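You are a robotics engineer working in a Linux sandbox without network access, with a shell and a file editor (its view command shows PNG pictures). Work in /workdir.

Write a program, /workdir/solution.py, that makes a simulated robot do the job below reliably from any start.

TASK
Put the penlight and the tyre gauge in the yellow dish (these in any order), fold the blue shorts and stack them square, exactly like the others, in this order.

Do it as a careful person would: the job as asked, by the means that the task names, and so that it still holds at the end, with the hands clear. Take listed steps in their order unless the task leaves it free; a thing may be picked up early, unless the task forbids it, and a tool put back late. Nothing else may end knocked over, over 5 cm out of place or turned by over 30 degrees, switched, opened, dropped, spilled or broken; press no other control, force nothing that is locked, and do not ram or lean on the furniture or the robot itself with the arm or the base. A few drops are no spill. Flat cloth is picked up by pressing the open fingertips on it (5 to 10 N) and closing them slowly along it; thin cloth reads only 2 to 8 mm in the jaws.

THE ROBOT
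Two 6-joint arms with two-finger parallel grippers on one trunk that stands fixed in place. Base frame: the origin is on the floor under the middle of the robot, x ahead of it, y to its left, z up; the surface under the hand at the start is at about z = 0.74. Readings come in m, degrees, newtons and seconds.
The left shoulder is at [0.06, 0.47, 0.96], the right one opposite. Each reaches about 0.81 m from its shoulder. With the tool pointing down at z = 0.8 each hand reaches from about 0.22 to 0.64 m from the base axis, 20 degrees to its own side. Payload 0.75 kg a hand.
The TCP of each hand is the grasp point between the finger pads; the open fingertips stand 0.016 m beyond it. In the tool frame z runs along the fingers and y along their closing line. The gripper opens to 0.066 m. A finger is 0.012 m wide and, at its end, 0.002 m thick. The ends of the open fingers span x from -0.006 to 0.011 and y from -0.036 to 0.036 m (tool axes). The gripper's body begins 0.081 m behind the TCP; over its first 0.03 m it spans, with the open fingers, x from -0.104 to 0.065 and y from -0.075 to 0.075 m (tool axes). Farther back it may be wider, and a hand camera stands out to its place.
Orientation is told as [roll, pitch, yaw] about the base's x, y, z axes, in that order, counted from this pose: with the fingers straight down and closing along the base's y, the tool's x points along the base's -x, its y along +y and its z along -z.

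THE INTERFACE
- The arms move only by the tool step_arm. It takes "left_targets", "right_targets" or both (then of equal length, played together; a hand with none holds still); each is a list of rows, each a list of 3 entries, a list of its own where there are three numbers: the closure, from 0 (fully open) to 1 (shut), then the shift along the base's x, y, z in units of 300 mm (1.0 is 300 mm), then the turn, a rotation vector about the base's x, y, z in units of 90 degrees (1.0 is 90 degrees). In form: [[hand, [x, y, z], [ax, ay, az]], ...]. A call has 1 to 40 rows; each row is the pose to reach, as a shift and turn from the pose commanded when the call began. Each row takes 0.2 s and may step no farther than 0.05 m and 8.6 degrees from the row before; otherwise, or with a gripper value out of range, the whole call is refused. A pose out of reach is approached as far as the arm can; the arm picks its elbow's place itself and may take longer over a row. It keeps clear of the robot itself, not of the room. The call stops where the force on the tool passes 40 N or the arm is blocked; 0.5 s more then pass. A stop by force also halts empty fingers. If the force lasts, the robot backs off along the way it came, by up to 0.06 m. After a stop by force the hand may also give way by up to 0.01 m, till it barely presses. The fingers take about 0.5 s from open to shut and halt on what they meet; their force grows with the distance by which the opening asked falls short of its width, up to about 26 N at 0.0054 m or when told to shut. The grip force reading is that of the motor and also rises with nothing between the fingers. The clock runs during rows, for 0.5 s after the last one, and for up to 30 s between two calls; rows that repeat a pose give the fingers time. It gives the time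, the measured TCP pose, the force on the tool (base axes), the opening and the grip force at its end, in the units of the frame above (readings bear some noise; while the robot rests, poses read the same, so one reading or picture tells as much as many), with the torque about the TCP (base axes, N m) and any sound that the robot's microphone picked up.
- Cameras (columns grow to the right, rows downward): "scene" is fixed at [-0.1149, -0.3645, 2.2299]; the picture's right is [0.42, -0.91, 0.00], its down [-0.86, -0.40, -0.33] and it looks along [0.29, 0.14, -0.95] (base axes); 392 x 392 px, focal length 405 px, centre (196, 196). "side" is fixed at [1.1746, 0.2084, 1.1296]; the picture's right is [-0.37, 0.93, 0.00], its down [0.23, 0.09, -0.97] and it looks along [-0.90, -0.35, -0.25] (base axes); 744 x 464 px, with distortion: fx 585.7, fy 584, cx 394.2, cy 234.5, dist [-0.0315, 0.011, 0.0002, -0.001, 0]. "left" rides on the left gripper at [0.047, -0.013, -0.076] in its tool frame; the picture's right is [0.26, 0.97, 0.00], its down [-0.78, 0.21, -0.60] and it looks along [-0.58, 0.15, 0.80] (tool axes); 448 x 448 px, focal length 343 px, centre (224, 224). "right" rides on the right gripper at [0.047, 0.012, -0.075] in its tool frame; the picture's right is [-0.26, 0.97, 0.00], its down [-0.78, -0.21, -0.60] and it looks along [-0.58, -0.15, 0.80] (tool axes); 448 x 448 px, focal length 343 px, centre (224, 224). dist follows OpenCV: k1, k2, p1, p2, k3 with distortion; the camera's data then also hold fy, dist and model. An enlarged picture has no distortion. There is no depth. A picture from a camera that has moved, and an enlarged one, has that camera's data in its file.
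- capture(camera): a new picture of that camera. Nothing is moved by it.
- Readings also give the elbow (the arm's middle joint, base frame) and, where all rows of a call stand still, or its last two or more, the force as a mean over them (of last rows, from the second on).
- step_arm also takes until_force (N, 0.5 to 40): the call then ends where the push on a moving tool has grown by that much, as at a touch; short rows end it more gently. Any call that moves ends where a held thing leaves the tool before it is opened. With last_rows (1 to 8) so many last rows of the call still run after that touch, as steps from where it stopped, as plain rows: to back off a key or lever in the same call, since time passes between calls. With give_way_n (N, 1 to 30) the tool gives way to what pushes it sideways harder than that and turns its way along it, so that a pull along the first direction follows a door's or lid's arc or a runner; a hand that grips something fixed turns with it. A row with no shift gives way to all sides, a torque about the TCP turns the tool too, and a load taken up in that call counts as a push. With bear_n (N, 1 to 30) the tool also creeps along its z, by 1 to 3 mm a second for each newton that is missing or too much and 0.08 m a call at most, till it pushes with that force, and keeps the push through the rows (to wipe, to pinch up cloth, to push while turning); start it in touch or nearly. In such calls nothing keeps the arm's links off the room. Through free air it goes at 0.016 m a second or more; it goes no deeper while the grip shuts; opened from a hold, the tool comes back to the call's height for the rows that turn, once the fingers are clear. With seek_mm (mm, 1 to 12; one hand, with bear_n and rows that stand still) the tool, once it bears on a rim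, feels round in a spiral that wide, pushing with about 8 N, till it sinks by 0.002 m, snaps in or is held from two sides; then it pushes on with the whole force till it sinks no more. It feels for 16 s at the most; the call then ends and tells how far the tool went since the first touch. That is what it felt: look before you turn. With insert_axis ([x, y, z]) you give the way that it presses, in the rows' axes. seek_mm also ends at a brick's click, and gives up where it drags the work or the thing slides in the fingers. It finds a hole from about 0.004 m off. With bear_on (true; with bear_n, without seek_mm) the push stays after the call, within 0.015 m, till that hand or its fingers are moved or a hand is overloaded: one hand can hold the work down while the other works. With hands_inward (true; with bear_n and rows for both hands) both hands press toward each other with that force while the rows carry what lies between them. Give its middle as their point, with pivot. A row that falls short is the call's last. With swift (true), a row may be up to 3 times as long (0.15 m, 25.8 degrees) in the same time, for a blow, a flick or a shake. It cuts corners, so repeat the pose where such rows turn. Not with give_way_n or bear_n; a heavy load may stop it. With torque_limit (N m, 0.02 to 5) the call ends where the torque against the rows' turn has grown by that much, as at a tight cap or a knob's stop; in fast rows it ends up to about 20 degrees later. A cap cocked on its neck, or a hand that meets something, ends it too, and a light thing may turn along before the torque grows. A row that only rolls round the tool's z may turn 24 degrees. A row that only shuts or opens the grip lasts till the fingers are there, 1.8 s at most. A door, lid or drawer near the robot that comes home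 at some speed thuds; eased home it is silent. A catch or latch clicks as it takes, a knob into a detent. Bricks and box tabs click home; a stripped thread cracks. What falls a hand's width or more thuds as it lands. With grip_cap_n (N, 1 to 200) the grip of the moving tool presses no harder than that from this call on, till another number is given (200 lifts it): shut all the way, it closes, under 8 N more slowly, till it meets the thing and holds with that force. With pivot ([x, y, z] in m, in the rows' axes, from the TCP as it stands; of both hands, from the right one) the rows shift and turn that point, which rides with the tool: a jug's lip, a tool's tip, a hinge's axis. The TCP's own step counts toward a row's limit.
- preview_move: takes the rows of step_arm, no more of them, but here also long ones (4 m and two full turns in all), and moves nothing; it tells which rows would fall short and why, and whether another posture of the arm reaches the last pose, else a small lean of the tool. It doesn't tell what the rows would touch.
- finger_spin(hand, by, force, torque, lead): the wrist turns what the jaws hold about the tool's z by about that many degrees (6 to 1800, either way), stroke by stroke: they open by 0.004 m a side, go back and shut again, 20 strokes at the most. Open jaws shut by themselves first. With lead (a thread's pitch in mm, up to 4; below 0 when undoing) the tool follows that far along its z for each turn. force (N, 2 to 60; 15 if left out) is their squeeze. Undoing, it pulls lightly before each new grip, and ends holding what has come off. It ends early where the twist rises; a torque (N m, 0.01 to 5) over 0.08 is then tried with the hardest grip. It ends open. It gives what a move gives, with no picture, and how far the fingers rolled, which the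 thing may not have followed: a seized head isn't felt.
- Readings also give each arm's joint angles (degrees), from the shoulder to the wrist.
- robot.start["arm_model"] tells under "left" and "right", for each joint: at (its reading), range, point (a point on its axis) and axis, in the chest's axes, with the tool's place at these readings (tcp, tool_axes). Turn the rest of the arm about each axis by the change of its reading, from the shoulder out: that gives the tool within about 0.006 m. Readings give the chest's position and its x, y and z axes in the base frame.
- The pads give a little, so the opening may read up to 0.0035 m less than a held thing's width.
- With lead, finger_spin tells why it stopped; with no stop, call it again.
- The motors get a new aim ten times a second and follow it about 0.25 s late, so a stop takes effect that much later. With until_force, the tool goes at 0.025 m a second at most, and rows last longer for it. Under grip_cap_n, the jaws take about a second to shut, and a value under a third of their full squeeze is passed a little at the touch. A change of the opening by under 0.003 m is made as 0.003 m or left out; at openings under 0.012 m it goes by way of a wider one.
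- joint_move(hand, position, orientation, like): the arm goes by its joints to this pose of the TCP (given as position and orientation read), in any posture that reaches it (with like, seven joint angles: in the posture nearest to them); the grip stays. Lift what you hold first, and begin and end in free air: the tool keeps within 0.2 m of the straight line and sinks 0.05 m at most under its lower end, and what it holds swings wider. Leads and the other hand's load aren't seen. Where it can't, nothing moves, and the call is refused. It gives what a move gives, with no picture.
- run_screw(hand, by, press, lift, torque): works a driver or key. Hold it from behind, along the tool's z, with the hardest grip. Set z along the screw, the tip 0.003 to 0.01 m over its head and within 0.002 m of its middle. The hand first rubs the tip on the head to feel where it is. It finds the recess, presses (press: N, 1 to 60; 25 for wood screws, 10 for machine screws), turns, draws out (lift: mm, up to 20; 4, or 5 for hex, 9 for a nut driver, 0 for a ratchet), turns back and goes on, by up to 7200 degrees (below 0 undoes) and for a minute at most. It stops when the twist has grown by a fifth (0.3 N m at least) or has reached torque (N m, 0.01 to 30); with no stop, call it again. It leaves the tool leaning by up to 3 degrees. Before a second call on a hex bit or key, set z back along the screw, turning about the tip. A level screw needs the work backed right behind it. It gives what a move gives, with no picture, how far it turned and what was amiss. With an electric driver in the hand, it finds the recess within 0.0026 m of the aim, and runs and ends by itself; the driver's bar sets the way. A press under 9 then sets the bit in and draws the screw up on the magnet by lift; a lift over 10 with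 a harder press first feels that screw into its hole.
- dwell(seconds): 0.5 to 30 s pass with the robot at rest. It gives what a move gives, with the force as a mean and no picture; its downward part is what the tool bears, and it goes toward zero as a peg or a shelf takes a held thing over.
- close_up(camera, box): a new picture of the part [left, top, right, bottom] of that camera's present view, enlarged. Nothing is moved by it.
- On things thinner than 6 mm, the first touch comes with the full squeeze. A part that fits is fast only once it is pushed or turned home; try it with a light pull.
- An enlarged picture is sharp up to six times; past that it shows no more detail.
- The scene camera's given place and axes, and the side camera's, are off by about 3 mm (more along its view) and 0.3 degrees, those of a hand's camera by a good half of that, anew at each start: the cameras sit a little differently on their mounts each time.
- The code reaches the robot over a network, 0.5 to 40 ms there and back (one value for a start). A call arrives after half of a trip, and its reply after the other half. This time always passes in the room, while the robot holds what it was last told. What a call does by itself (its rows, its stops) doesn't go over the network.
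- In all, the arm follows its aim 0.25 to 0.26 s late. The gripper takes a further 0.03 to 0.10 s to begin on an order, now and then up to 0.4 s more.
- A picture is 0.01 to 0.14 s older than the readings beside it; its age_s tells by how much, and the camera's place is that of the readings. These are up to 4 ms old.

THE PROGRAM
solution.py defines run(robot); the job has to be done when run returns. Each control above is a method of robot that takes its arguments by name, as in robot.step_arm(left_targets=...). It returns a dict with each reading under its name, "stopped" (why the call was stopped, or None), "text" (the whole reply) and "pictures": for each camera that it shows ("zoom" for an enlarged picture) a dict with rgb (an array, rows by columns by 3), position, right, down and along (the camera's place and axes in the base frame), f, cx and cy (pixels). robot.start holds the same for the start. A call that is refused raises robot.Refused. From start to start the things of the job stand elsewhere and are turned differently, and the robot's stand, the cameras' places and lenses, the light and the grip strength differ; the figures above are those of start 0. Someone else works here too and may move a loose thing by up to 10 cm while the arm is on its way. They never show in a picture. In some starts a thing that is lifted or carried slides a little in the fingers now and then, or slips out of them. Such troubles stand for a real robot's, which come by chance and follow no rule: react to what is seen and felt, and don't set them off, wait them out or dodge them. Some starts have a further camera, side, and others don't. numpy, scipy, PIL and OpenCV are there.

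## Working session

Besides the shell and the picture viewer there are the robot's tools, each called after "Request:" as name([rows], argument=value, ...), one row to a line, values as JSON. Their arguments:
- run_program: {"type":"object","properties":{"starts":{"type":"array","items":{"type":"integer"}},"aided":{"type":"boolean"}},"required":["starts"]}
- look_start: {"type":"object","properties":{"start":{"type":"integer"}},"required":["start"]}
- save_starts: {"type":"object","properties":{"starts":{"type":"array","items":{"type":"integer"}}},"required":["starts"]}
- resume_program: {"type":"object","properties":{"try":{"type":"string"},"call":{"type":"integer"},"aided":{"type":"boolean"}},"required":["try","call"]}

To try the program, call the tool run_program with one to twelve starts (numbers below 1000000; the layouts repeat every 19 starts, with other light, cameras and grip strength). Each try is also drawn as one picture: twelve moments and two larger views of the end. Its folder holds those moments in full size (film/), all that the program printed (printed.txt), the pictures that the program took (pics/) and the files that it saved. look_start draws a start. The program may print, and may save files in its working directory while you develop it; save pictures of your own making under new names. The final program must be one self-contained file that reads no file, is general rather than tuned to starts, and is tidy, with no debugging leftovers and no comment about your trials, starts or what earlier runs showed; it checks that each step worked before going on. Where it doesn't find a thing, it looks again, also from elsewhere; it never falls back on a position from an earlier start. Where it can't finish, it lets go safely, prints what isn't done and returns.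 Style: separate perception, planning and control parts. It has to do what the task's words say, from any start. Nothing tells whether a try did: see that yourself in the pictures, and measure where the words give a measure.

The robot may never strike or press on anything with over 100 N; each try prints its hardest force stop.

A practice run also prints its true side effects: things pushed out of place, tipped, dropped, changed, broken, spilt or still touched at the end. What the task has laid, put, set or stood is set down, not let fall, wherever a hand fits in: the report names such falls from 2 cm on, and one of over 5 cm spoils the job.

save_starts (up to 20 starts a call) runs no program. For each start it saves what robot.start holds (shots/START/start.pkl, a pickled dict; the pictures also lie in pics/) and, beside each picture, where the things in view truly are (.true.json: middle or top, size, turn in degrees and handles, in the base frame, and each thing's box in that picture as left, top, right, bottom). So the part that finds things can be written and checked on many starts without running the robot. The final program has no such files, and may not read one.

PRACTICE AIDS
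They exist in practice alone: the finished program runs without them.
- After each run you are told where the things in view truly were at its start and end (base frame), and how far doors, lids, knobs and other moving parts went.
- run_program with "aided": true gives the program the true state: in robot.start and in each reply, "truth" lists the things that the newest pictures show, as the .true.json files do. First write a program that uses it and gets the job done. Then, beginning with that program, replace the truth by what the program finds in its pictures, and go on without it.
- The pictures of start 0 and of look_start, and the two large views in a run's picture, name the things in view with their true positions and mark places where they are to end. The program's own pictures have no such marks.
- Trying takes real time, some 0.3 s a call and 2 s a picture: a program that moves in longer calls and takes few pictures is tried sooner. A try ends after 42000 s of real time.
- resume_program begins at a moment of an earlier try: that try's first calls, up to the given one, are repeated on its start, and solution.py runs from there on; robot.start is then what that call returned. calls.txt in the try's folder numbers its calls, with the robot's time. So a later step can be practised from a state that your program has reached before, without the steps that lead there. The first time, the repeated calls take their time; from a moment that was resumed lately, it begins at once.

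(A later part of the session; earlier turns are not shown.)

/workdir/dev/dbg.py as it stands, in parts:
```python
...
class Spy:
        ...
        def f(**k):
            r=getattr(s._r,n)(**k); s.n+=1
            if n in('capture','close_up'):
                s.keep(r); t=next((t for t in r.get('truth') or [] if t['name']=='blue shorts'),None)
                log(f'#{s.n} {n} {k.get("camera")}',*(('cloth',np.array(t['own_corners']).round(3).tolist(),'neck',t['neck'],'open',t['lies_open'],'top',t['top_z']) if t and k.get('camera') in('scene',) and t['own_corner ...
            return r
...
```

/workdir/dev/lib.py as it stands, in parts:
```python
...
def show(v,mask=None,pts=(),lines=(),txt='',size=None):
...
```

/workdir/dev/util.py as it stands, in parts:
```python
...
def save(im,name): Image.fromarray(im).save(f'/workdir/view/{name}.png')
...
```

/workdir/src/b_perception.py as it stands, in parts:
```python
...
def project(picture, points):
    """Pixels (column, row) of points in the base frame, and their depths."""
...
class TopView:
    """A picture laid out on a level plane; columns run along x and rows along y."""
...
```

```bash
cd /workdir; for s in 58 68 75; do echo == $s; sed -n '/take_waist_middle/,/STAGE stacked/p' runs/024_start$s/log.txt | grep -v "travel\|park\|capture\|withdraw\|release\|drag\|find_thing" | sed 's/ rt[0-9]*//; s/<take_centre_line//; s/ \[[0-9.]*\]//; s/ t[0-9]*//g' | cut -c1-185 | grep -v "press<pinch\|stretch<halve\|lay_inwards<halve"; done
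```

```text
== 58
#184 hover<take_waist_middle | l [0.582 0.047 0.807] e[-4  5 -8] F[-3  2  1] o0.0448 g0 y-5
#187 shut<pinch | l [0.597 0.037 0.761] e[ 8 -1 21] F[-2  5 15] o0.0049 g32 y-5
#188 pinch<take_waist_middle | l [0.584 0.046 0.762] e[ -2   4 -18] F[ 5 -5  2] o0.0049 g32 y-6
STAGE line
#189 halve<main | l [0.507 0.234 1.086] e[  7  -6 -24] F[ 5 -3  0] o0.0047 g33 y84 | r [ 0.497 -0.144  1.111] e[-3 -4  1] F[-6 -4 -4] o0.0032 g32 y90
STAGE halved
#198 close_up scene cloth [[0.511, -0.237, 0.741], [0.518, -0.235, 0.756], [0.433, 0.216, 0.781], [0.416, 0.225, 0.752]] neck [0.271, 0.223, 0.754] open 0.48op 0.786
   = fit_garment (F([0.259 0.217] -90.0), 0.004)
#199 hover<fold_across | l [ 0.278 -0.049  0.818] e[-1  4  5] F[-2  5  0] o0.056 g0 y-0 | r [ 0.498 -0.061  0.812] e[-1 -8  0] F[-2 -4  0] o0.0566 g0 y-0
#202 shut<pinch | l [ 0.285 -0.057  0.763] e[ 4 -1 17] F[ 1  1 11] o0.0074 g22 y-0 | r [ 0.502 -0.05   0.761] e[ 2 -3 13] F[-2  0 11] o0.0055 g30 y0
#203 pinch<fold_across | l [ 0.28  -0.045  0.772] e[  0   8 -16] F[ 2 -7 -2] o0.0061 g26 y-0 | r [ 0.493 -0.06   0.767] e[ -6  -7 -20] F[ 6  7 -1] o0.0053 g30 y1
#204 fold_across<main | l [0.483 0.055 1.079] e[ 0 -2 -1] F[-4  3 -4] o0.0059 g26 y-90 | r [ 0.484 -0.165  1.074] e[ 1 -2 -6] F[-4 -2 -4] o0.0053 g29 y-89
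#205 stretch<fold_across | l [0.485 0.057 1.059] e[  2 -12 -21] F[  7 -11   2] o0.0059 g26 y-90 | r [ 0.483 -0.168  1.062] e[  0   7 -18] F[ 7 12  2] o0.0053 g29 y-89
#206 lay_inwards<fold_across | l [0.724 0.127 1.073] e[-1 -5 -2] F[-8  2 -4] o0.0059 g25 y-90 | r [ 0.723 -0.091  1.067] e[-2  1 -8] F[-9 -4 -3] o0.0051 g30 y-90
#207 lay_inwards<fold_across | l [0.3   0.13  0.777] e[ 0 -2  7] F[ 4 -8  1] o0.0055 g25 y-90 | r [ 0.3   -0.094  0.772] e[ 0 -2  2] F[ 4 10  1] o0.0053 g30 y-90
#208 fold_across<main | l [0.271 0.357 0.782] e[ 2 -4 12] F[ 2 -8 -2] o0.0055 g25 y-82 | r [0.293 0.131 0.776] e[-8 -8  6] F[-4 -2  2] o0.0051 g30 y-82
STAGE packed Frame(origin=array([0.285, 0.25 ]), angle=8.0)
#212 close_up scene cloth [[0.437, 0.144, 0.758], [0.412, 0.14, 0.741], [0.536, 0.23, 0.785], [0.545, 0.241, 0.75]] neck [0.534, 0.39, 0.756] open 0.31op 0.788
   = fit_garment (F([0.255 0.385] 2.3), 0.008)
#213 close_up scene
#222 close_up scene
   = fit_garment (F([ 0.295 -0.009] 6.3), 0.003)
#230 close_up scene
   = fit_garment (F([0.257 0.018] 13.8), 0.003)
STAGE fetched
#231 close_up scene
   = fit_garment (F([0.254 0.384] 2.5), 0.008)
#232 hover<stack | l [0.272 0.36  0.833] e[ 0  0 19] F[ 0 -1  2] o0.0566 g0 y-87 | r [0.285 0.128 0.813] e[  0 -10   1] F[-3 -6  0] o0.0555 g0 y92
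#239 shut<pinch | l [0.275 0.36  0.763] e[ 4  0 17] F[ 1  1 14] o0.0082 g26 y-87 | r [0.287 0.143 0.762] e[ 1 -2 17] F[-2 -6 10] o0.0061 g28 y92
#240 pinch<stack | l [0.267 0.361 0.795] e[-4  1  6] F[ 1 -6 -6] o0.0068 g26 y-87 | r [0.28  0.133 0.774] e[ -5  -4 -13] F[ 2 13 -1] o0.0059 g28 y92
#241 stack<main | l [0.325 0.362 1.078] e[ 1  0 -2] F[ 0  0 -2] o0.0068 g26 y-87 | r [0.332 0.148 1.051] e[ -1   1 -29] F[4 8 2] o0.0059 g28 y93
#242 stack<main | l [0.469 0.044 1.111] e[2 0 1] F[-4  4 -6] o0.0068 g27 y-76 | r [ 0.518 -0.165  1.113] e[1 0 3] F[-6 -3 -4] o0.0059 g27 y104
#243 stretch<stack | l [0.468 0.045 1.087] e[  4 -10 -23] F[  7 -11   1] o0.0068 g26 y-77 | r [ 0.522 -0.171  1.103] e[ 2  5 -8] F[5 7 3] o0.0059 g28 y104
#244 lay_inwards<stack | l [0.684 0.097 1.103] e[-1 -5 -4] F[-6  2 -4] o0.0068 g26 y-77 | r [ 0.734 -0.11   1.099] e[-4  5 -8] F[-9 -1 -2] o0.0059 g28 y105
#245 lay_inwards<stack | l [0.277 0.001 0.812] e[ 6  0 10] F[ 2 -6  0] o0.0067 g30 y-76 | r [ 0.324 -0.219  0.805] e[-1 -3  3] F[2 7 1] o0.0057 g27 y104
#246 stack<main | l [0.273 0.001 0.805] e[ 7  0 13] F[ 2 -4  2] o0.0067 g29 y-76 | r [ 0.323 -0.219  0.805] e[-3 -5  6] F[1 5 1] o0.0057 g27 y104
#247 close_up scene cloth [[0.469, -0.189, 0.79], [0.459, -0.216, 0.776], [0.537, -0.086, 0.815], [0.55, -0.067, 0.788]] neck [0.506, 0.072, 0.79] open 0.29op 0.827
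#251 close_up scene cloth [[0.469, -0.189, 0.79], [0.459, -0.216, 0.776], [0.538, -0.087, 0.814], [0.551, -0.067, 0.787]] neck [0.506, 0.072, 0.789] open 0.32op 0.818
STAGE stacked
== 68
#174 hover<take_waist_middle | l [ 0.544 -0.007  0.811] e[-2  6 -4] F[-2  5  1] o0.0451 g0 y-15
#177 shut<pinch | l [ 0.549 -0.021  0.76 ] e[ 1 -4 20] F[-1  0 13] o0.0084 g5 y-15
#178 pinch<take_waist_middle | l [ 0.54  -0.01   0.761] e[ -6   2 -19] F[ 3 -6  1] o0.008 g4 y-16
#179ighten<pinch | l [ 0.54  -0.009  0.761] e[ -6   3 -19] F[ 4 -6  1] o0.0066 g17 y-16
STAGE line
#180 halve<main | l [0.506 0.155 1.09 ] e[  6  -5 -20] F[ 6 -5  1] o0.0059 g16 y75 | r [ 0.498 -0.219  1.114] e[-2  1  4] F[-5 -2 -5] o0.0032 g28 y90
STAGE halved
#189 close_up scene cloth [[0.504, -0.226, 0.743], [0.508, -0.245, 0.754], [0.435, 0.218, 0.766], [0.403, 0.244, 0.754]] neck [0.273, 0.223, 0.763] open 0.49op 0.774
   = fit_garment (F([0.256 0.236] -92.9), 0.005)
#190 hover<fold_across | l [ 0.258 -0.018  0.814] e[-4  5  1] F[-1  4  0] o0.056 g0 y-3 | r [ 0.483 -0.037  0.817] e[-3 -3  5] F[-2 -1  0] o0.056 g0 y-3
#192 shut<pinch | l [ 0.263 -0.025  0.762] e[-2  1  7] F[-2  6  8] o0.0049 g28 y-3 | r [ 0.486 -0.033  0.76 ] e[-2  0  8] F[-2 -2  7] o0.0021 g28 y-3
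#193 pinch<fold_across | l [ 0.259 -0.015  0.768] e[ -3   8 -20] F[ 2 -5 -2] o0.0046 g28 y-3 | r [ 0.48  -0.04   0.769] e[ -6  -5 -19] F[ 4  5 -2] o0.0021 g28 y-2
#194 fold_across<main | l [0.467 0.086 1.06 ] e[  0   1 -20] F[-1  1 -4] o0.0046 g28 y-90 | r [ 0.471 -0.14   1.065] e[  5   3 -15] F[ 2  2 -1] o0.0021 g28 y-90
#195 stretch<fold_across | l [0.47  0.094 1.055] e[  3  -3 -25] F[ 7 -7  1] o0.0046 g28 y-90 | r [ 0.469 -0.15   1.068] e[  1   5 -12] F[ 0  2 -1] o0.0021 g29 y-90
#196 stretch<fold_across | l [0.467 0.101 1.056] e[  0  -8 -24] F[ 6 -9  2] o0.0046 g28 y-90 | r [ 0.466 -0.158  1.069] e[ -1   9 -12] F[6 8 1] o0.0021 g28 y-90
#197 lay_inwards<fold_across | l [0.732 0.151 1.062] e[ -3   1 -13] F[-7  3 -2] o0.0046 g28 y-91 | r [ 0.734 -0.107  1.073] e[-1  2 -2] F[-2 -1  0] o0.0021 g28 y-91
#198 lay_inwards<fold_across | l [0.299 0.151 0.769] e[-1  1 -1] F[ 4 -7  1] o0.0046 g28 y-90 | r [ 0.298 -0.109  0.776] e[-2  1  6] F[ 3  7 -1] o0.0021 g28 y-90
#199 fold_across<main | l [0.265 0.378 0.773] e[-2  0  3] F[ 4 -6 -2] o0.0046 g28 y-82 | r [0.299 0.119 0.774] e[-4 -3  4] F[-3 -3  1] o0.0021 g28 y-82
STAGE packed Frame(origin=array([0.285, 0.25 ]), angle=8.0)
#203 close_up scene cloth [[0.477, 0.359, 0.742], [0.46, 0.154, 0.753], [0.495, 0.189, 0.758], [0.55, 0.332, 0.749]] neck [0.513, 0.35, 0.766] open 0.35op 0.787
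   = fit_garment (F([0.244 0.417] 0.1), 0.013)
#204 close_up scene
#213 close_up scene
   = fit_garment (F([0.29  0.034] -4.7), 0.003)
#221 close_up scene
   = fit_garment (F([0.256 0.025] 11.3), 0.003)
STAGE fetched
#222 close_up scene
   = fit_garment (F([0.244 0.417] 0.1), 0.013)
#223 hover<stack | l [0.258 0.391 0.823] e[ 0  2 10] F[0 0 2] o0.0563 g0 y-85 | r [0.269 0.162 0.815] e[-2 -5  5] F[-2 -5  2] o0.0556 g0 y90
#229 shut<pinch | l [0.26  0.388 0.76 ] e[ 1 -1  9] F[-2  0  5] o0.0199 g0 y-84 | r [0.274 0.171 0.767] e[ 2  0 22] F[1 2 0] o0.0493 g0 y91
    >> stopped in row 1 (right hand):he force onheool passed its limit at 48 N (the readings are from afterhe stop);he commande
#230 shut<pinch | l [0.26  0.387 0.761] e[0 0 0] F[0 0 6] o0.0063 g16 y-85 | r [0.271 0.171 0.768] e[-3  0  1] F[2 4 1] o0.0038 g28 y91
#231 pinch<stack | l [0.258 0.387 0.786] e[-1 -2 -3] F[ 2 -5 -4] o0.0049 g28 y-85 | r [0.268 0.166 0.776] e[-3 -1 -9] F[ 3  9 -2] o0.0038 g28 y91
#232 stack<main | l [0.32  0.392 1.074] e[ 5  0 -6] F[ 0 -1 -3] o0.0046 g28 y-84 | r [0.315 0.187 1.054] e[  0   9 -26] F[-1 -1 -2] o0.0038 g28 y91
#233 stack<main | l [0.468 0.04  1.1  ] e[  2  -2 -10] F[-1  2 -3] o0.0046 g28 y-74 | r [ 0.505 -0.164  1.12 ] e[-4  6 10] F[-6 -2 -5] o0.0038 g28 y102
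#234 stretch<stack | l [0.468 0.042 1.075] e[  3 -11 -34] F[  6 -10   1] o0.0046 g28 y-74 | r [ 0.508 -0.169  1.113] e[-3 12  2] F[3 7 1] o0.0038 g28 y103
#235 lay_inwards<stack | l [0.701 0.088 1.087] e[  1  -1 -20] F[-6  4 -3] o0.0046 g28 y-73 | r [ 0.745 -0.117  1.109] e[2 8 2] F[-3  0  0] o0.0038 g28 y103
#236 lay_inwards<stack | l [0.276 0.003 0.804] e[ 6 -1  2] F[ 2 -4  4] o0.0042 g28 y-73 | r [ 0.312 -0.206  0.81 ] e[-1  4  8] F[ 3  7 -2] o0.0035 g28 y102
#237 stack<main | l [0.272 0.003 0.801] e[ 7 -2  1] F[ 5 -6  3] o0.0046 g28 y-73 | r [ 0.31  -0.207  0.807] e[-4  8 12] F[ 2  6 -1] o0.0035 g28 y102
#238 stack<main | l [0.271 0.003 0.8  ] e[ 8 -3  0] F[  6 -10   3] o0.0046 g28 y-73 | r [ 0.313 -0.208  0.806] e[-4 11 17] F[0 8 1] o0.0035 g28 y102
#239 close_up scene cloth [[0.51, 0.046, 0.746], [0.461, -0.189, 0.741], [0.517, -0.168, 0.756], [0.551, 0.038, 0.749]] neck [0.511, 0.004, 0.766] open 0.33op 0.834
#243 close_up scene cloth [[0.511, 0.045, 0.745], [0.461, -0.189, 0.741], [0.519, -0.169, 0.755], [0.553, 0.037, 0.749]] neck [0.514, 0.003, 0.763] open 0.35op 0.806
STAGE stacked
== 75
#173 hover<take_waist_middle | l [ 0.552 -0.011  0.812] e[ 0  3 -4] F[-3  2  2] o0.0446 g0 y-20
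#176 shut<pinch | l [ 0.555 -0.025  0.762] e[ 2 -8 23] F[-4  2 14] o0.0035 g18 y-21
#177 pinch<take_waist_middle | l [ 0.548 -0.014  0.764] e[ -5  -1 -16] F[ 5 -6  1] o0.0027 g33 y-21
STAGE line
#178 halve<main | l [0.508 0.154 1.083] e[  8  -6 -27] F[ 0  0 -3] o0.002 g33 y69 | r [ 0.498 -0.219  1.114] e[-2  1  4] F[-6 -3 -6] o0.0034 g33 y89
STAGE halved
#188 close_up scene cloth [[0.496, -0.248, 0.743], [0.499, -0.259, 0.764], [0.451, 0.167, 0.749], [0.433, 0.174, 0.741]] neck [0.526, 0.102, 0.758] open 0.47op 0.795
   = fit_garment (F([0.264 0.219] -93.0), 0.009)
#189 hover<fold_across | l [ 0.274 -0.057  0.815] e[-2  5  2] F[-1  6  1] o0.0566 g0 y-3 | r [ 0.487 -0.079  0.822] e[ 1 -6  9] F[2 1 2] o0.0559 g0 y-3
#192 shut<pinch | l [ 0.278 -0.067  0.764] e[ 1 -1 12] F[0 4 9] o0.0031 g33 y-3 | r [ 0.486 -0.071  0.761] e[ 1 -2 14] F[-1 -2 13] o0.0036 g33 y-3
#193 pinch<fold_across | l [ 0.275 -0.056  0.769] e[ -1   5 -18] F[ 2 -7  1] o0.0023 g33 y-3 | r [ 0.479 -0.08   0.768] e[ -7  -6 -19] F[ 5  5 -2] o0.0035 g33 y-3
#194 fold_across<main | l [0.472 0.035 1.074] e[-1 -1 -6] F[-6  4 -5] o0.0023 g33 y-90 | r [ 0.474 -0.172  1.081] e[1 0 1] F[-5 -3 -4] o0.0035 g33 y-90
#195 stretch<fold_across | l [0.474 0.038 1.053] e[  1 -10 -26] F[ 4 -7  0] o0.0023 g33 y-90 | r [ 0.475 -0.176  1.067] e[  2   8 -13] F[5 6 1] o0.0035 g33 y-89
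#196 stretch<fold_across | l [0.467 0.043 1.055] e[ -6 -17 -24] F[  6 -14   3] o0.0023 g33 y-91 | r [ 0.471 -0.179  1.067] e[ -2  16 -15] F[ 6 13  3] o0.0035 g33 y-88
#197 lay_inwards<fold_across | l [0.725 0.131 1.058] e[  0  -1 -17] F[-9  4 -2] o0.0023 g33 y-91 | r [ 0.726 -0.089  1.068] e[ 1  2 -7] F[1 0 0] o0.0036 g33 y-91
#198 lay_inwards<fold_across | l [0.299 0.124 0.772] e[-1 -8  2] F[  4 -14   3] o0.0023 g32 y-90 | r [ 0.297 -0.089  0.773] e[-3  2  3] F[ 3 14  0] o0.0035 g33 y-90
#199 fold_across<main | l [0.269 0.357 0.774] e[-1 -4  4] F[ 4 -8 -2] o0.0023 g33 y-82 | r [0.295 0.141 0.772] e[-5  1  2] F[-3 -3  2] o0.0034 g33 y-82
STAGE packed Frame(origin=array([0.285, 0.25 ]), angle=8.0)
#203 close_up scene cloth [[0.413, 0.248, 0.741], [0.357, 0.108, 0.741], [0.397, 0.101, 0.764], [0.564, 0.209, 0.766]] neck [0.452, 0.155, 0.772] open 0.31op 0.792
   = fit_garment (F([0.249 0.387] -3.4), 0.009)
#204 close_up scene
#212 close_up scene
   = fit_garment (F([ 0.291 -0.024] 4.1), 0.004)
#219 close_up scene
   = fit_garment (F([0.257 0.028] 10.4), 0.004)
STAGE fetched
#220 close_up scene
   = fit_garment (F([0.249 0.387] -3.4), 0.009)
#221 hover<stack | l [0.264 0.369 0.828] e[-3  9 14] F[1 0 2] o0.0559 g0 y-93 | r [0.254 0.134 0.818] e[ 2 -4  6] F[0 0 2] o0.0564 g0 y102
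#228 shut<pinch | l [0.268 0.362 0.76 ] e[-2  8 13] F[-1  1 10] o0.007 g23 y-94 | r [0.254 0.142 0.766] e[ 2  1 17] F[ 0 -2 11] o0.0052 g30 y102
#229 pinch<stack | l [0.265 0.364 0.795] e[-2  4  6] F[  3 -10  -4] o0.0039 g33 y-94 | r [0.25  0.135 0.774] e[ -3  -3 -12] F[ 4 12 -1] o0.0051 g30 y102
#230 stack<main | l [0.314 0.364 1.078] e[-1  6 -2] F[ 0 -1 -4] o0.0038 g33 y-94 | r [0.306 0.146 1.055] e[  4   3 -25] F[3 9 2] o0.0049 g29 y102
#231 stack<main | l [0.467 0.052 1.11 ] e[-1 10  0] F[-5  4 -5] o0.0038 g33 y-80 | r [ 0.503 -0.169  1.108] e[-4  2 -2] F[-7 -4 -5] o0.0049 g29 y115
#232 stretch<stack | l [0.468 0.051 1.089] e[  1  -2 -21] F[  7 -11   1] o0.0038 g34 y-80 | r [ 0.507 -0.176  1.103] e[-2  6 -7] F[5 6 3] o0.0049 g29 y116
#233 lay_inwards<stack | l [0.702 0.101 1.1  ] e[-4  8 -7] F[-8  2 -4] o0.0038 g33 y-81 | r [ 0.746 -0.132  1.099] e[-2  2 -8] F[-9 -2 -2] o0.0048 g29 y117
#234 lay_inwards<stack | l [0.269 0.015 0.814] e[-1  2 11] F[ 3 -9 -1] o0.0036 g33 y-80 | r [ 0.309 -0.212  0.805] e[-2  2  3] F[ 2 11  0] o0.0047 g28 y116
#235 stack<main | l [0.27  0.013 0.809] e[-2  2 18] F[ 2 -5  6] o0.0036 g33 y-80 | r [ 0.31  -0.212  0.805] e[-3  3  6] F[1 8 0] o0.0047 g28 y116
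#236 stack<main | l [0.271 0.011 0.807] e[-1  0 23] F[ 2 -5  9] o0.0036 g33 y-80 | r [ 0.313 -0.213  0.804] e[-2  4  9] F[0 7 0] o0.0047 g28 y115
#237 close_up scene cloth [[0.57, 0.111, 0.743], [0.436, -0.216, 0.774], [0.54, -0.088, 0.806], [0.548, 0.196, 0.757]] neck [0.554, 0.04, 0.789] open 0.42op 0.817
#241 close_up scene cloth [[0.57, 0.111, 0.743], [0.436, -0.215, 0.774], [0.542, -0.088, 0.805], [0.549, 0.197, 0.757]] neck [0.554, 0.04, 0.789] open 0.43op 0.816
STAGE stacked
```

```bash
cd /workdir; f(){ grep -v "travel\|park\|close_up\|withdraw" | sed 's/ rt[0-9]*//; s/ \[[0-9.]*\]//' | cut -c1-170; }; echo == 62; sed -n '/STAGE room/,$p' runs/024_start62/log.txt | grep "plan_drag\|fit_garment\|drag<\|>>" | grep -v press | f | head -40; echo == 66; grep -n "tyre" runs/024_start66/log.txt | head -12 | cut -c1-150; echo == 70;  sed -n '/STAGE room/,$p' runs/024_start70/log.txt | grep -v "press\|drag" | f | head -50
```

```text
== 62
   = plan_drag [array([ 0.533, -0.338]), array([ 0.523, -0.436]), array([ 0.514, -0.533])]
#135 drag<slide_pile | r [ 0.527 -0.34   0.841] e[-6 -2  8] F[-4 -2  1] o0.0076 g0 y4 t1
#140 drag<slide_pile | r [ 0.516 -0.524  0.786] e[ 2  8 13] F[4 2 8] o0.0069 g0 y4 t2
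#141 drag<slide_pile | r [ 0.514 -0.534  0.786] e[ 2  8 13] F[4 3 6] o0.0066 g0 y4 t2
   = fit_garment (F([ 0.319 -0.38 ] 11.0), 0.004)
   = plan_drag [array([ 0.36 , -0.408]), array([ 0.374, -0.395]), array([ 0.389, -0.383])]
#145 drag<slide_pile | r [ 0.36  -0.411  0.852] e[ 0 -3 19] F[0 0 2] o0.0076 g0 y13 t1
#150 drag<slide_pile | r [ 0.382 -0.386  0.789] e[-6 -3 11] F[-3 -1  0] o0.0076 g0 y13 t1
#151 drag<slide_pile | r [ 0.389 -0.384  0.787] e[-6 -3  9] F[-5 -1  4] o0.0076 g0 y13 t1
   = fit_garment (F([ 0.321 -0.377] 10.3), 0.004)
   = plan_drag [array([ 0.362, -0.405]), array([ 0.375, -0.394]), array([ 0.389, -0.383])]
#155 drag<slide_pile | r [ 0.366 -0.411  0.855] e[ 4 -6 22] F[ 1 -1  1] o0.0076 g0 y13 t1
#159 drag<slide_pile | r [ 0.383 -0.386  0.795] e[-2 -8 14] F[-4  0  0] o0.0076 g0 y13 t1
#160 drag<slide_pile | r [ 0.389 -0.383  0.793] e[-2 -8 12] F[-4 -2  1] o0.0076 g0 y13 t1
   = fit_garment (F([ 0.321 -0.378] 10.5), 0.004)
   = plan_drag [array([ 0.361, -0.406]), array([ 0.375, -0.395]), array([ 0.389, -0.383])]
#164 drag<slide_pile | r [ 0.365 -0.413  0.85 ] e[ 4 -6 17] F[0 0 2] o0.0076 g0 y13 t1
#166 drag<slide_pile | r [ 0.383 -0.386  0.794] e[-2 -8  9] F[-3 -1  1] o0.0076 g0 y13 t1
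#167 drag<slide_pile | r [ 0.389 -0.383  0.791] e[-2 -8  6] F[-3 -1  1] o0.0076 g0 y13 t1
   = fit_garment (F([ 0.321 -0.377] 10.3), 0.004)
   = plan_drag [array([ 0.362, -0.405]), array([ 0.375, -0.394]), array([ 0.389, -0.383])]
#171 drag<slide_pile | r [ 0.363 -0.411  0.855] e[ 1 -6 22] F[1 0 2] o0.0076 g0 y14 t1
#174 drag<slide_pile | r [ 0.383 -0.385  0.796] e[-5 -7 13] F[-4 -2  2] o0.0076 g0 y13 t1
#175 drag<slide_pile | r [ 0.389 -0.383  0.794] e[-6 -6 11] F[-4 -1  0] o0.0076 g0 y13 t1
   = fit_garment (F([ 0.321 -0.377] 10.2), 0.004)
   = plan_drag [array([ 0.362, -0.405]), array([ 0.375, -0.394]), array([ 0.389, -0.383])]
#179 drag<slide_pile | r [ 0.363 -0.411  0.848] e[ 1 -6 14] F[1 1 2] o0.0076 g0 y13 t1
#183 drag<slide_pile | r [ 0.382 -0.386  0.787] e[-7 -7  7] F[-3 -1  1] o0.0076 g0 y13 t1
#184 drag<slide_pile | r [ 0.39  -0.382  0.787] e[-6 -6  6] F[-7 -2  7] o0.0076 g0 y13 t1
   = fit_garment (F([ 0.329 -0.372] 8.1), 0.004)
== 66
27:   = find_thing tyre gauge Box(F([0.263 0.215] -80.5) 0.069x0.030)
69:   = find_thing tyre gauge Box(F([0.263 0.215] -80.1) 0.070x0.030)
97:   = find_thing tyre gauge Box(F([0.263 0.215] -80.1) 0.070x0.030)
125:   = find_thing tyre gauge Box(F([0.263 0.215] -80.1) 0.070x0.030)
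146:   = find_thing tyre gauge Box(F([0.263 0.215] -80.1) 0.070x0.030)
175:   = find_thing tyre gauge Box(F([0.263 0.215] -80.5) 0.070x0.030)
177:   = find_thing tyre gauge Box(F([0.263 0.215] -80.5) 0.070x0.030)
184:   = find_thing tyre gauge Box(F([0.267 0.217] -76.0) 0.068x0.026)
195:   = find_thing tyre gauge Box(F([0.262 0.215] -80.5) 0.070x0.030)
202:   = find_thing tyre gauge Box(F([0.267 0.217] -76.0) 0.068x0.027)
213:   = find_thing tyre gauge Box(F([0.263 0.215] -80.5) 0.070x0.030)
220:   = find_thing tyre gauge Box(F([0.266 0.217] -76.0) 0.068x0.026)
== 70
STAGE room
#100 capture scene
   = find_tray Box(F([0.639 0.488] -5.7) 0.303x0.226)
#102 capture scene
   = find_tray Box(F([0.639 0.488] -5.7) 0.303x0.226)
#104 hover<slide_tray | l [0.643 0.602 0.836] e[-5  1 -6] F[-9 -1 -1] o0.036 g0 y-6 t7
#105 lower<slide_tray | l [0.648 0.6   0.818] e[-6  0 -6] F[-8 -2  0] o0.036 g0 y-6 t7
#106 lower<slide_tray | l [0.652 0.602 0.782] e[-3  1 -1] F[3 1 1] o0.036 g0 y-5 t8
#107 shut<slide_tray | l [0.653 0.598 0.781] e[-2 -4 -2] F[-2 -2  5] o0.0031 g26 y-5 t8
#108 slide_tray<main | l [0.652 0.655 0.781] e[-2 -6 -5] F[-9 -4  2] o0.0031 g25 y-6 t8
#109 let_go<slide_tray | l [0.651 0.659 0.78 ] e[-4 -2 -5] F[0 0 1] o0.0279 g0 y-6 t8
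#112 capture scene cloth [[0.604, 0.497, 0.745], [0.737, 0.489, 0.745], [0.748, 0.593, 0.75], [0.605, 0.638, 0.746]] neck [0.699, 0.55, 0.745] open 0.18 top 0.858
   = find_tray Box(F([0.636 0.558] -8.6) 0.303x0.226)
   = find_thing dish Box(F([ 0.409 -0.365] -90.0) 0.154x0.102)
   = find_thing dish Box(F([ 0.409 -0.365] -90.0) 0.154x0.102)
   = fit_garment (F([ 0.561 -0.277] 4.2), 0.003)
   = fit_garment (F([ 0.568 -0.295] 2.7), 0.003)
STAGE corner
#131 capture scene
   = find_tray Box(F([0.636 0.558] -8.7) 0.303x0.226)
#134 hover<pinch_tip | l [0.599 0.644 0.81 ] e[-3  2 -3] F[-2 -1  2] o0.0445 g0 y-9 t1
#135 capture left
   = tip_near ([0.601, 0.652], [0.156, -0.988], 0.6602641)
#137 shut<pinch | l [0.624 0.645 0.801] e[12 19 47] F[-13   2  30] o0.0 g18 y-8 t5
#138 pinch<pinch_tip | l [0.616 0.637 0.801] e[ 8 10 13] F[ 9  5 16] o0.0 g18 y-8 t3
#139 release<pinch_tip | l [0.617 0.624 0.802] e[ 8 -2 14] F[ 3 -2 16] o0.0445 g0 y-9 t2
#142 capture scene cloth [[0.614, 0.481, 0.745], [0.749, 0.473, 0.745], [0.758, 0.577, 0.75], [0.615, 0.622, 0.746]] neck [0.709, 0.533, 0.745] open 0.18 top 0.857
   = find_tray Box(F([0.646 0.542] -8.5) 0.303x0.226)
#145 hover<pinch_tip | l [0.61  0.629 0.812] e[-2  3 -1] F[2 1 2] o0.0452 g0 y-9 t1
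#146 capture left
   = tip_near ([0.61, 0.636], [0.161, -0.987], 0.65786314)
#148 shut<pinch | l [0.631 0.628 0.801] e[11 18 48] F[-12   2  29] o0.0 g20 y-8 t5
#149 pinch<pinch_tip | l [0.623 0.62  0.801] e[ 5  9 13] F[ 8  6 14] o0.0 g19 y-8 t2
#150 release<pinch_tip | l [0.623 0.607 0.802] e[ 5 -4 14] F[ 9  0 16] o0.0442 g0 y-9 t2
#153 capture scene cloth [[0.619, 0.464, 0.745], [0.755, 0.457, 0.745], [0.763, 0.561, 0.75], [0.619, 0.605, 0.746]] neck [0.714, 0.517, 0.745] open 0.18 top 0.857
   = find_tray Box(F([0.651 0.525] -8.2) 0.303x0.226)
#156 hover<pinch_tip | l [0.614 0.608 0.814] e[-2 -1  1] F[0 0 1] o0.0449 g0 y-8 t1
#157 capture left
   = tip_near ([0.615, 0.62], [0.119, -0.993], 0.6770708)
#159 shut<pinch | l [0.637 0.612 0.801] e[11 16 48] F[-8  3 29] o0.0 g20 y-8 t5
#160 pinch<pinch_tip | l [0.63  0.604 0.801] e[ 7  9 14] F[10  6 14] o0.0 g20 y-8 t3
#161 release<pinch_tip | l [0.629 0.589 0.802] e[ 6 -6 14] F[ 8 -2 16] o0.0449 g0 y-9 t2
#164 capture scene cloth [[0.627, 0.448, 0.745], [0.764, 0.441, 0.745], [0.77, 0.545, 0.75], [0.626, 0.588, 0.746]] neck [0.722, 0.5, 0.745] open 0.19 top 0.856
   = find_tray Box(F([0.659 0.509] -7.9) 0.303x0.226)
#167 hover<pinch_tip | l [0.62  0.592 0.813] e[-4  0  0] F[1 0 1] o0.0452 g0 y-8 t1
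#168 capture left
   = tip_near ([0.622, 0.602], [0.156, -0.988], 0.6602641)
#170 shut<pinch | l [0.645 0.596 0.801] e[11 18 48] F[-12   2  28] o0.0 g20 y-7 t5
#171 pinch<pinch_tip | l [0.636 0.587 0.801] e[ 6 10 13] F[12  5 14] o0.0 g20 y-7 t3
#172 release<pinch_tip | l [0.635 0.574 0.802] e[ 5 -4 14] F[ 7 -1 16] o0.0445 g0 y-8 t2
```

```bash
cd /workdir; f(){ grep -v "park\|close_up\|withdraw" | sed 's/ rt[0-9]*//; s/ \[[0-9.]*\]//' | cut -c1-200; }; sed -n '177,212p' runs/024_start66/log.txt | f; sed -n '223,229p' <(grep "^#2[0-9][0-9] " runs/024_start68/log.txt) ; grep -E "^#22[3-9] " runs/024_start68/log.txt | f; grep -E "^#22[1-8] " runs/024_start75/log.txt | f
```

```text
   = find_thing tyre gauge Box(F([0.263 0.215] -80.5) 0.070x0.030)
   = find_thing dish Box(F([ 0.262 -0.419] -90.0) 0.150x0.098)
   = find_thing penlight Box(F([ 0.249 -0.412] -90.0) 0.070x0.026)
#111 hover<pick_up | l [0.264 0.239 0.843] e[ 6 -1 27] F[ 1 -1  1] o0.053 g0 y-80 t2
#112 capture left
   = find_thing tyre gauge Box(F([0.267 0.217] -76.0) 0.068x0.026)
#113 lower<pick_up | l [0.261 0.221 0.788] e[ 1  3 24] F[-2  2  2] o0.053 g0 y-80 t2
#114 lower<pick_up | l [0.266 0.215 0.789] e[ 0  1 23] F[-2  2  1] o0.053 g0 y-80 t2
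#115 lower<pick_up | l [0.267 0.214 0.781] e[ 1 -2 25] F[ 0 -1  2] o0.053 g0 y-80 t2
#116 lower<pick_up | l [0.268 0.215 0.778] e[ 3 -4 26] F[ 0 -1  2] o0.053 g0 y-80 t3
#117 lower<pick_up | l [0.267 0.217 0.773] e[ 3 -4 26] F[1 0 1] o0.053 g0 y-80 t3
#118 lower<pick_up | l [0.266 0.218 0.77 ] e[ 3 -3 26] F[1 0 2] o0.053 g0 y-80 t2
#119 let_go<pick_up | l [0.267 0.218 0.769] e[ 4 -3 25] F[ 1 -1  1] o0.061 g0 y-80 t3
   = find_thing tyre gauge Box(F([0.262 0.215] -80.5) 0.070x0.030)
   = find_thing dish Box(F([ 0.262 -0.419] -90.0) 0.150x0.098)
   = find_thing penlight Box(F([ 0.249 -0.412] -90.0) 0.070x0.026)
#125 hover<pick_up | l [0.262 0.239 0.843] e[ 3 -1 27] F[0 0 2] o0.0512 g0 y-80 t3
#126 capture left
   = find_thing tyre gauge Box(F([0.267 0.217] -76.0) 0.068x0.027)
#127 lower<pick_up | l [0.263 0.221 0.788] e[ 0  2 24] F[-2  2  0] o0.0512 g0 y-80 t2
#128 lower<pick_up | l [0.267 0.215 0.79 ] e[ 1  1 23] F[-1  2  1] o0.0512 g0 y-80 t2
#129 lower<pick_up | l [0.268 0.214 0.781] e[ 3 -2 25] F[0 0 2] o0.0512 g0 y-80 t3
#130 lower<pick_up | l [0.267 0.216 0.778] e[ 3 -4 26] F[0 0 1] o0.0512 g0 y-80 t3
#131 lower<pick_up | l [0.266 0.217 0.774] e[ 3 -4 26] F[ 1 -1  2] o0.0512 g0 y-80 t3
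#132 lower<pick_up | l [0.266 0.217 0.77 ] e[ 3 -4 26] F[0 0 2] o0.0512 g0 y-80 t3
#133 let_go<pick_up | l [0.266 0.218 0.768] e[ 3 -3 25] F[0 0 1] o0.0592 g0 y-80 t3
#223 hover<stack | l [0.258 0.391 0.823] e[ 0  2 10] F[0 0 2] o0.0563 g0 y-85 t11 | r [0.269 0.162 0.815] e[-2 -5  5] F[-2 -5  2] o0.0556 g0 y90 t40
#224 capture left
#225 capture right
#226 press<pinch | l [0.26  0.388 0.767] e[1 0 9] F[-1  0  3] o0.0563 g0 y-84 t11 | r [0.272 0.168 0.768] e[ 0 -3 22] F[ -5 -21  19] o0.0563 g1 y91 t41
#227 press<pinch | l [0.259 0.388 0.763] e[0 0 8] F[-2  0  4] o0.0563 g0 y-85 t11 | r [0.273 0.169 0.767] e[ 0 -2 22] F[ -4 -20  18] o0.0563 g2 y91 t41
#228 press<pinch | l [0.26  0.388 0.76 ] e[ 1 -1  9] F[-2 -1  8] o0.0563 g0 y-84 t11 | r [0.273 0.169 0.767] e[ 1 -2 21] F[ -5 -19  18] o0.0563 g1 y91 t41
#229 shut<pinch | l [0.26  0.388 0.76 ] e[ 1 -1  9] F[-2  0  5] o0.0199 g0 y-84 t11 | r [0.274 0.171 0.767] e[ 2  0 22] F[1 2 0] o0.0493 g0 y91 t41
#221 hover<stack | l [0.264 0.369 0.828] e[-3  9 14] F[1 0 2] o0.0559 g0 y-93 t3 | r [0.254 0.134 0.818] e[ 2 -4  6] F[0 0 2] o0.0564 g0 y102 t32
#222 capture left
#223 capture right
#224 press<pinch | l [0.268 0.362 0.772] e[-2  8 13] F[1 1 3] o0.0559 g0 y-93 t3 | r [0.254 0.14  0.765] e[ 3 -2 16] F[-3 -8 12] o0.0562 g0 y102 t33
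#225 press<pinch | l [0.268 0.362 0.767] e[-2  8 13] F[-2  0  2] o0.0559 g0 y-93 t3 | r [0.254 0.14  0.765] e[ 3 -1 16] F[-3 -7 12] o0.0562 g0 y102 t33
#226 press<pinch | l [0.267 0.362 0.764] e[-2  8 13] F[0 0 5] o0.0559 g0 y-93 t3 | r [0.254 0.141 0.766] e[ 3 -1 16] F[-2 -6 12] o0.0563 g0 y102 t33
#227 press<pinch | l [0.268 0.362 0.762] e[-2  8 14] F[-3  2 10] o0.0558 g0 y-93 t3 | r [0.254 0.141 0.766] e[ 3 -1 16] F[-1 -6 11] o0.0563 g0 y102 t33
#228 shut<pinch | l [0.268 0.362 0.76 ] e[-2  8 13] F[-1  1 10] o0.007 g23 y-94 t3 | r [0.254 0.142 0.766] e[ 2  1 17] F[ 0 -2 11] o0.0052 g30 y102 t34
```

```bash
cd /workdir; for d in runs/020* runs/021* runs/022* runs/024*; do [ -f $d/log.txt ] && grep -h "hang_by_waist" $d/log.txt | grep -v stretch | tail -1 | sed -E 's/.*o(0\.[0-9]*) g([0-9]*).*o(0\.[0-9]*) g([0-9]*).*/\1 g\2  \3 g\4/' | sed "s|^|$d |"; done | awk '{printf "%s %s %s %s %s; ", substr($1,6),$2,$3,$4,$5} NR%4==0{print ""}'; echo; sed -n '/STAGE corner/,/STAGE hung/p' runs/024_start57/log.txt | grep -v "park\|close_up\|withdraw" | sed 's/ rt[0-9]*//; s/ \[[0-9.]*\]//' | cut -c1-200 | tail -14
```

```text
022_start38 0.0021 g33 0.0018 g33; 022_start39 0.0038 g34 0.0035 g33; 022_start40 0.0022 g31 0.0034 g29; 022_start41 0.0026 g33 0.0036 g33; 
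022_start42 0.0039 g28 0.0052 g22; 022_start45 0.0034 g33 0.0031 g33; 022_start46 0.0044 g22 0.0043 g23; 022_start47 0.0024 g32 0.0024 g32; 
022_start51 0.0039 g33 0.0038 g33; 022_start54 0.003 g17 0.004 g24; 022_start56 0.0021 g30 0.0021 g31; 024_start57 0.0026 g23 0.002 g23; 
024_start58 0.0021 g32 0.0029 g32; 024_start59 0.0044 g24 0.0039 g24; 024_start60 0.0027 g31 0.0027 g32; 024_start61 0.0015 g33 0.0036 g32; 
024_start64 0.0027 g26 0.0068 g26; 024_start65 0.0034 g31 0.0042 g31; 024_start68 0.0028 g28 0.0028 g28; 024_start75 0.0021 g32 0.0025 g33; 

#125 hover<pinch_tip | r [0.423 0.055 0.813] e[ 0 -4  4] F[-1  1  1] o0.0452 g0 y47 t24
#126 capture right
   = tip_near ([0.456, 0.035], [-0.389, -0.921], 0.6830732)
#127 press<pinch | r [0.436 0.036 0.763] e[ 1  1 16] F[0 0 9] o0.0452 g0 y47 t26
#128 shut<pinch | r [0.435 0.037 0.762] e[ 0  1 15] F[-1  0 12] o0.0027 g10 y47 t26
#129 pinch<pinch_tip | r [0.428 0.025 0.764] e[ -7  -7 -19] F[ 3  6 -1] o0.0024 g8 y47 t23
#130 tighten<pinch | r [0.428 0.024 0.764] e[ -7  -8 -20] F[2 3 0] o0.002 g24 y47 t22
#131 hang_by_waist<spread_waistband | l [0.461 0.138 1.296] e[ 1 -2 -4] F[-5  3 -7] o0.0026 g23 y-21 t50 | r [ 0.463 -0.138  1.299] e[ 3  2 -1] F[-4 -2 -6] o0.002 g23 y21 t55
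#132 stretch<hang_by_waist | l [0.47  0.144 1.285] e[ 10  -8 -15] F[ 4 -4  5] o0.0026 g23 y-20 t48 | r [ 0.471 -0.142  1.284] e[ 11  10 -16] F[5 4 4] o0.002 g23 y21 t53
#133 stretch<hang_by_waist | l [0.469 0.156 1.285] e[  9  -8 -15] F[ 5 -5  5] o0.0026 g23 y-20 t48 | r [ 0.47  -0.154  1.285] e[ 10   9 -15] F[4 3 3] o0.002 g23 y21 t53
#134 stretch<hang_by_waist | l [0.469 0.169 1.286] e[  9  -7 -14] F[ 6 -4  5] o0.0026 g23 y-20 t48 | r [ 0.47  -0.166  1.285] e[ 10  10 -15] F[5 3 4] o0.002 g23 y21 t53
#135 stretch<hang_by_waist | l [0.468 0.175 1.286] e[  8 -13 -14] F[ 5 -8  5] o0.0027 g23 y-21 t48 | r [ 0.467 -0.175  1.283] e[  6  13 -17] F[4 6 3] o0.002 g23 y21 t53
#136 stretch<hang_by_waist | l [0.465 0.181 1.285] e[  5 -19 -15] F[  6 -11   6] o0.0027 g23 y-21 t48 | r [ 0.465 -0.18   1.281] e[  5  20 -19] F[ 4 11  4] o0.0024 g23 y22 t53
STAGE hung
```

```bash
cd /workdir; python3 dev/stages.py 024_start58,024_start60,024_start64,024_start68,024_start75 300 5 hung:left:0; python3 - <<'E'
import cv2,numpy as np
a=cv2.imread('/workdir/view/a.png'); f=cv2.imread('/workdir/runs/024_start58/film.png'); print(f.shape)
import glob; print(sorted(glob.glob('/workdir/runs/024_start58/pics/*.png'))[-8:])
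E
```

```text
(1000, 1280, 3)
['/workdir/runs/024_start58/pics/263_zoom.png', '/workdir/runs/024_start58/pics/264_zoom.png', '/workdir/runs/024_start58/pics/266_left.png', '/workdir/runs/024_start58/pics/267_right.png', '/workdir/runs/024_start58/pics/281_zoom.png', '/workdir/runs/024_start58/pics/285_zoom.png', '/workdir/runs/024_start58/pics/286_side.png', '/workdir/runs/024_start58/pics/296_zoom.png']
```

View /workdir/view/a.png

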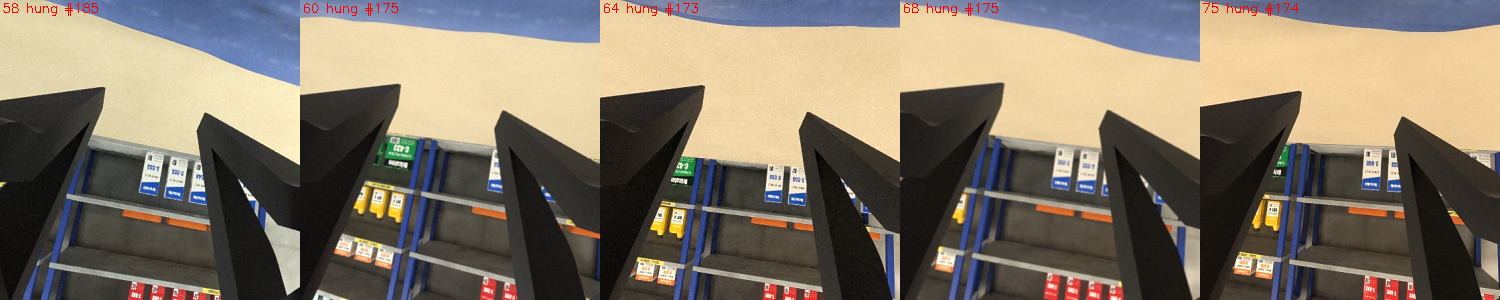

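```bash
cd /workdir; python3 - <<'E'
exec(open('/workdir/dev/stages.py').read().split("if __name__")[0])
d='/workdir/runs/024_start58/pics/'
ims=[show(TopView(pic(d+n+'_zoom.png'),(0.41,-0.08),0.22,0.785,0.001),size=480) for n in('264','285')]
s=pic(d+'286_side.png'); px,_=project(s,(0.4,-0.08,0.77)); x,y=px.astype(int); c=s['rgb'][max(y-80,0):y+80,max(x-160,0):x+160]; c=cv2.resize(c,(640,320),interpolation=cv2.INTER_CUBIC)
im=np.zeros((480,1600,3),np.uint8); im[:,:480]=ims[0]; im[:,480:960]=ims[1]; im[:320,960:]=c
save(im,'a')
E
```

```text
(no output)
```

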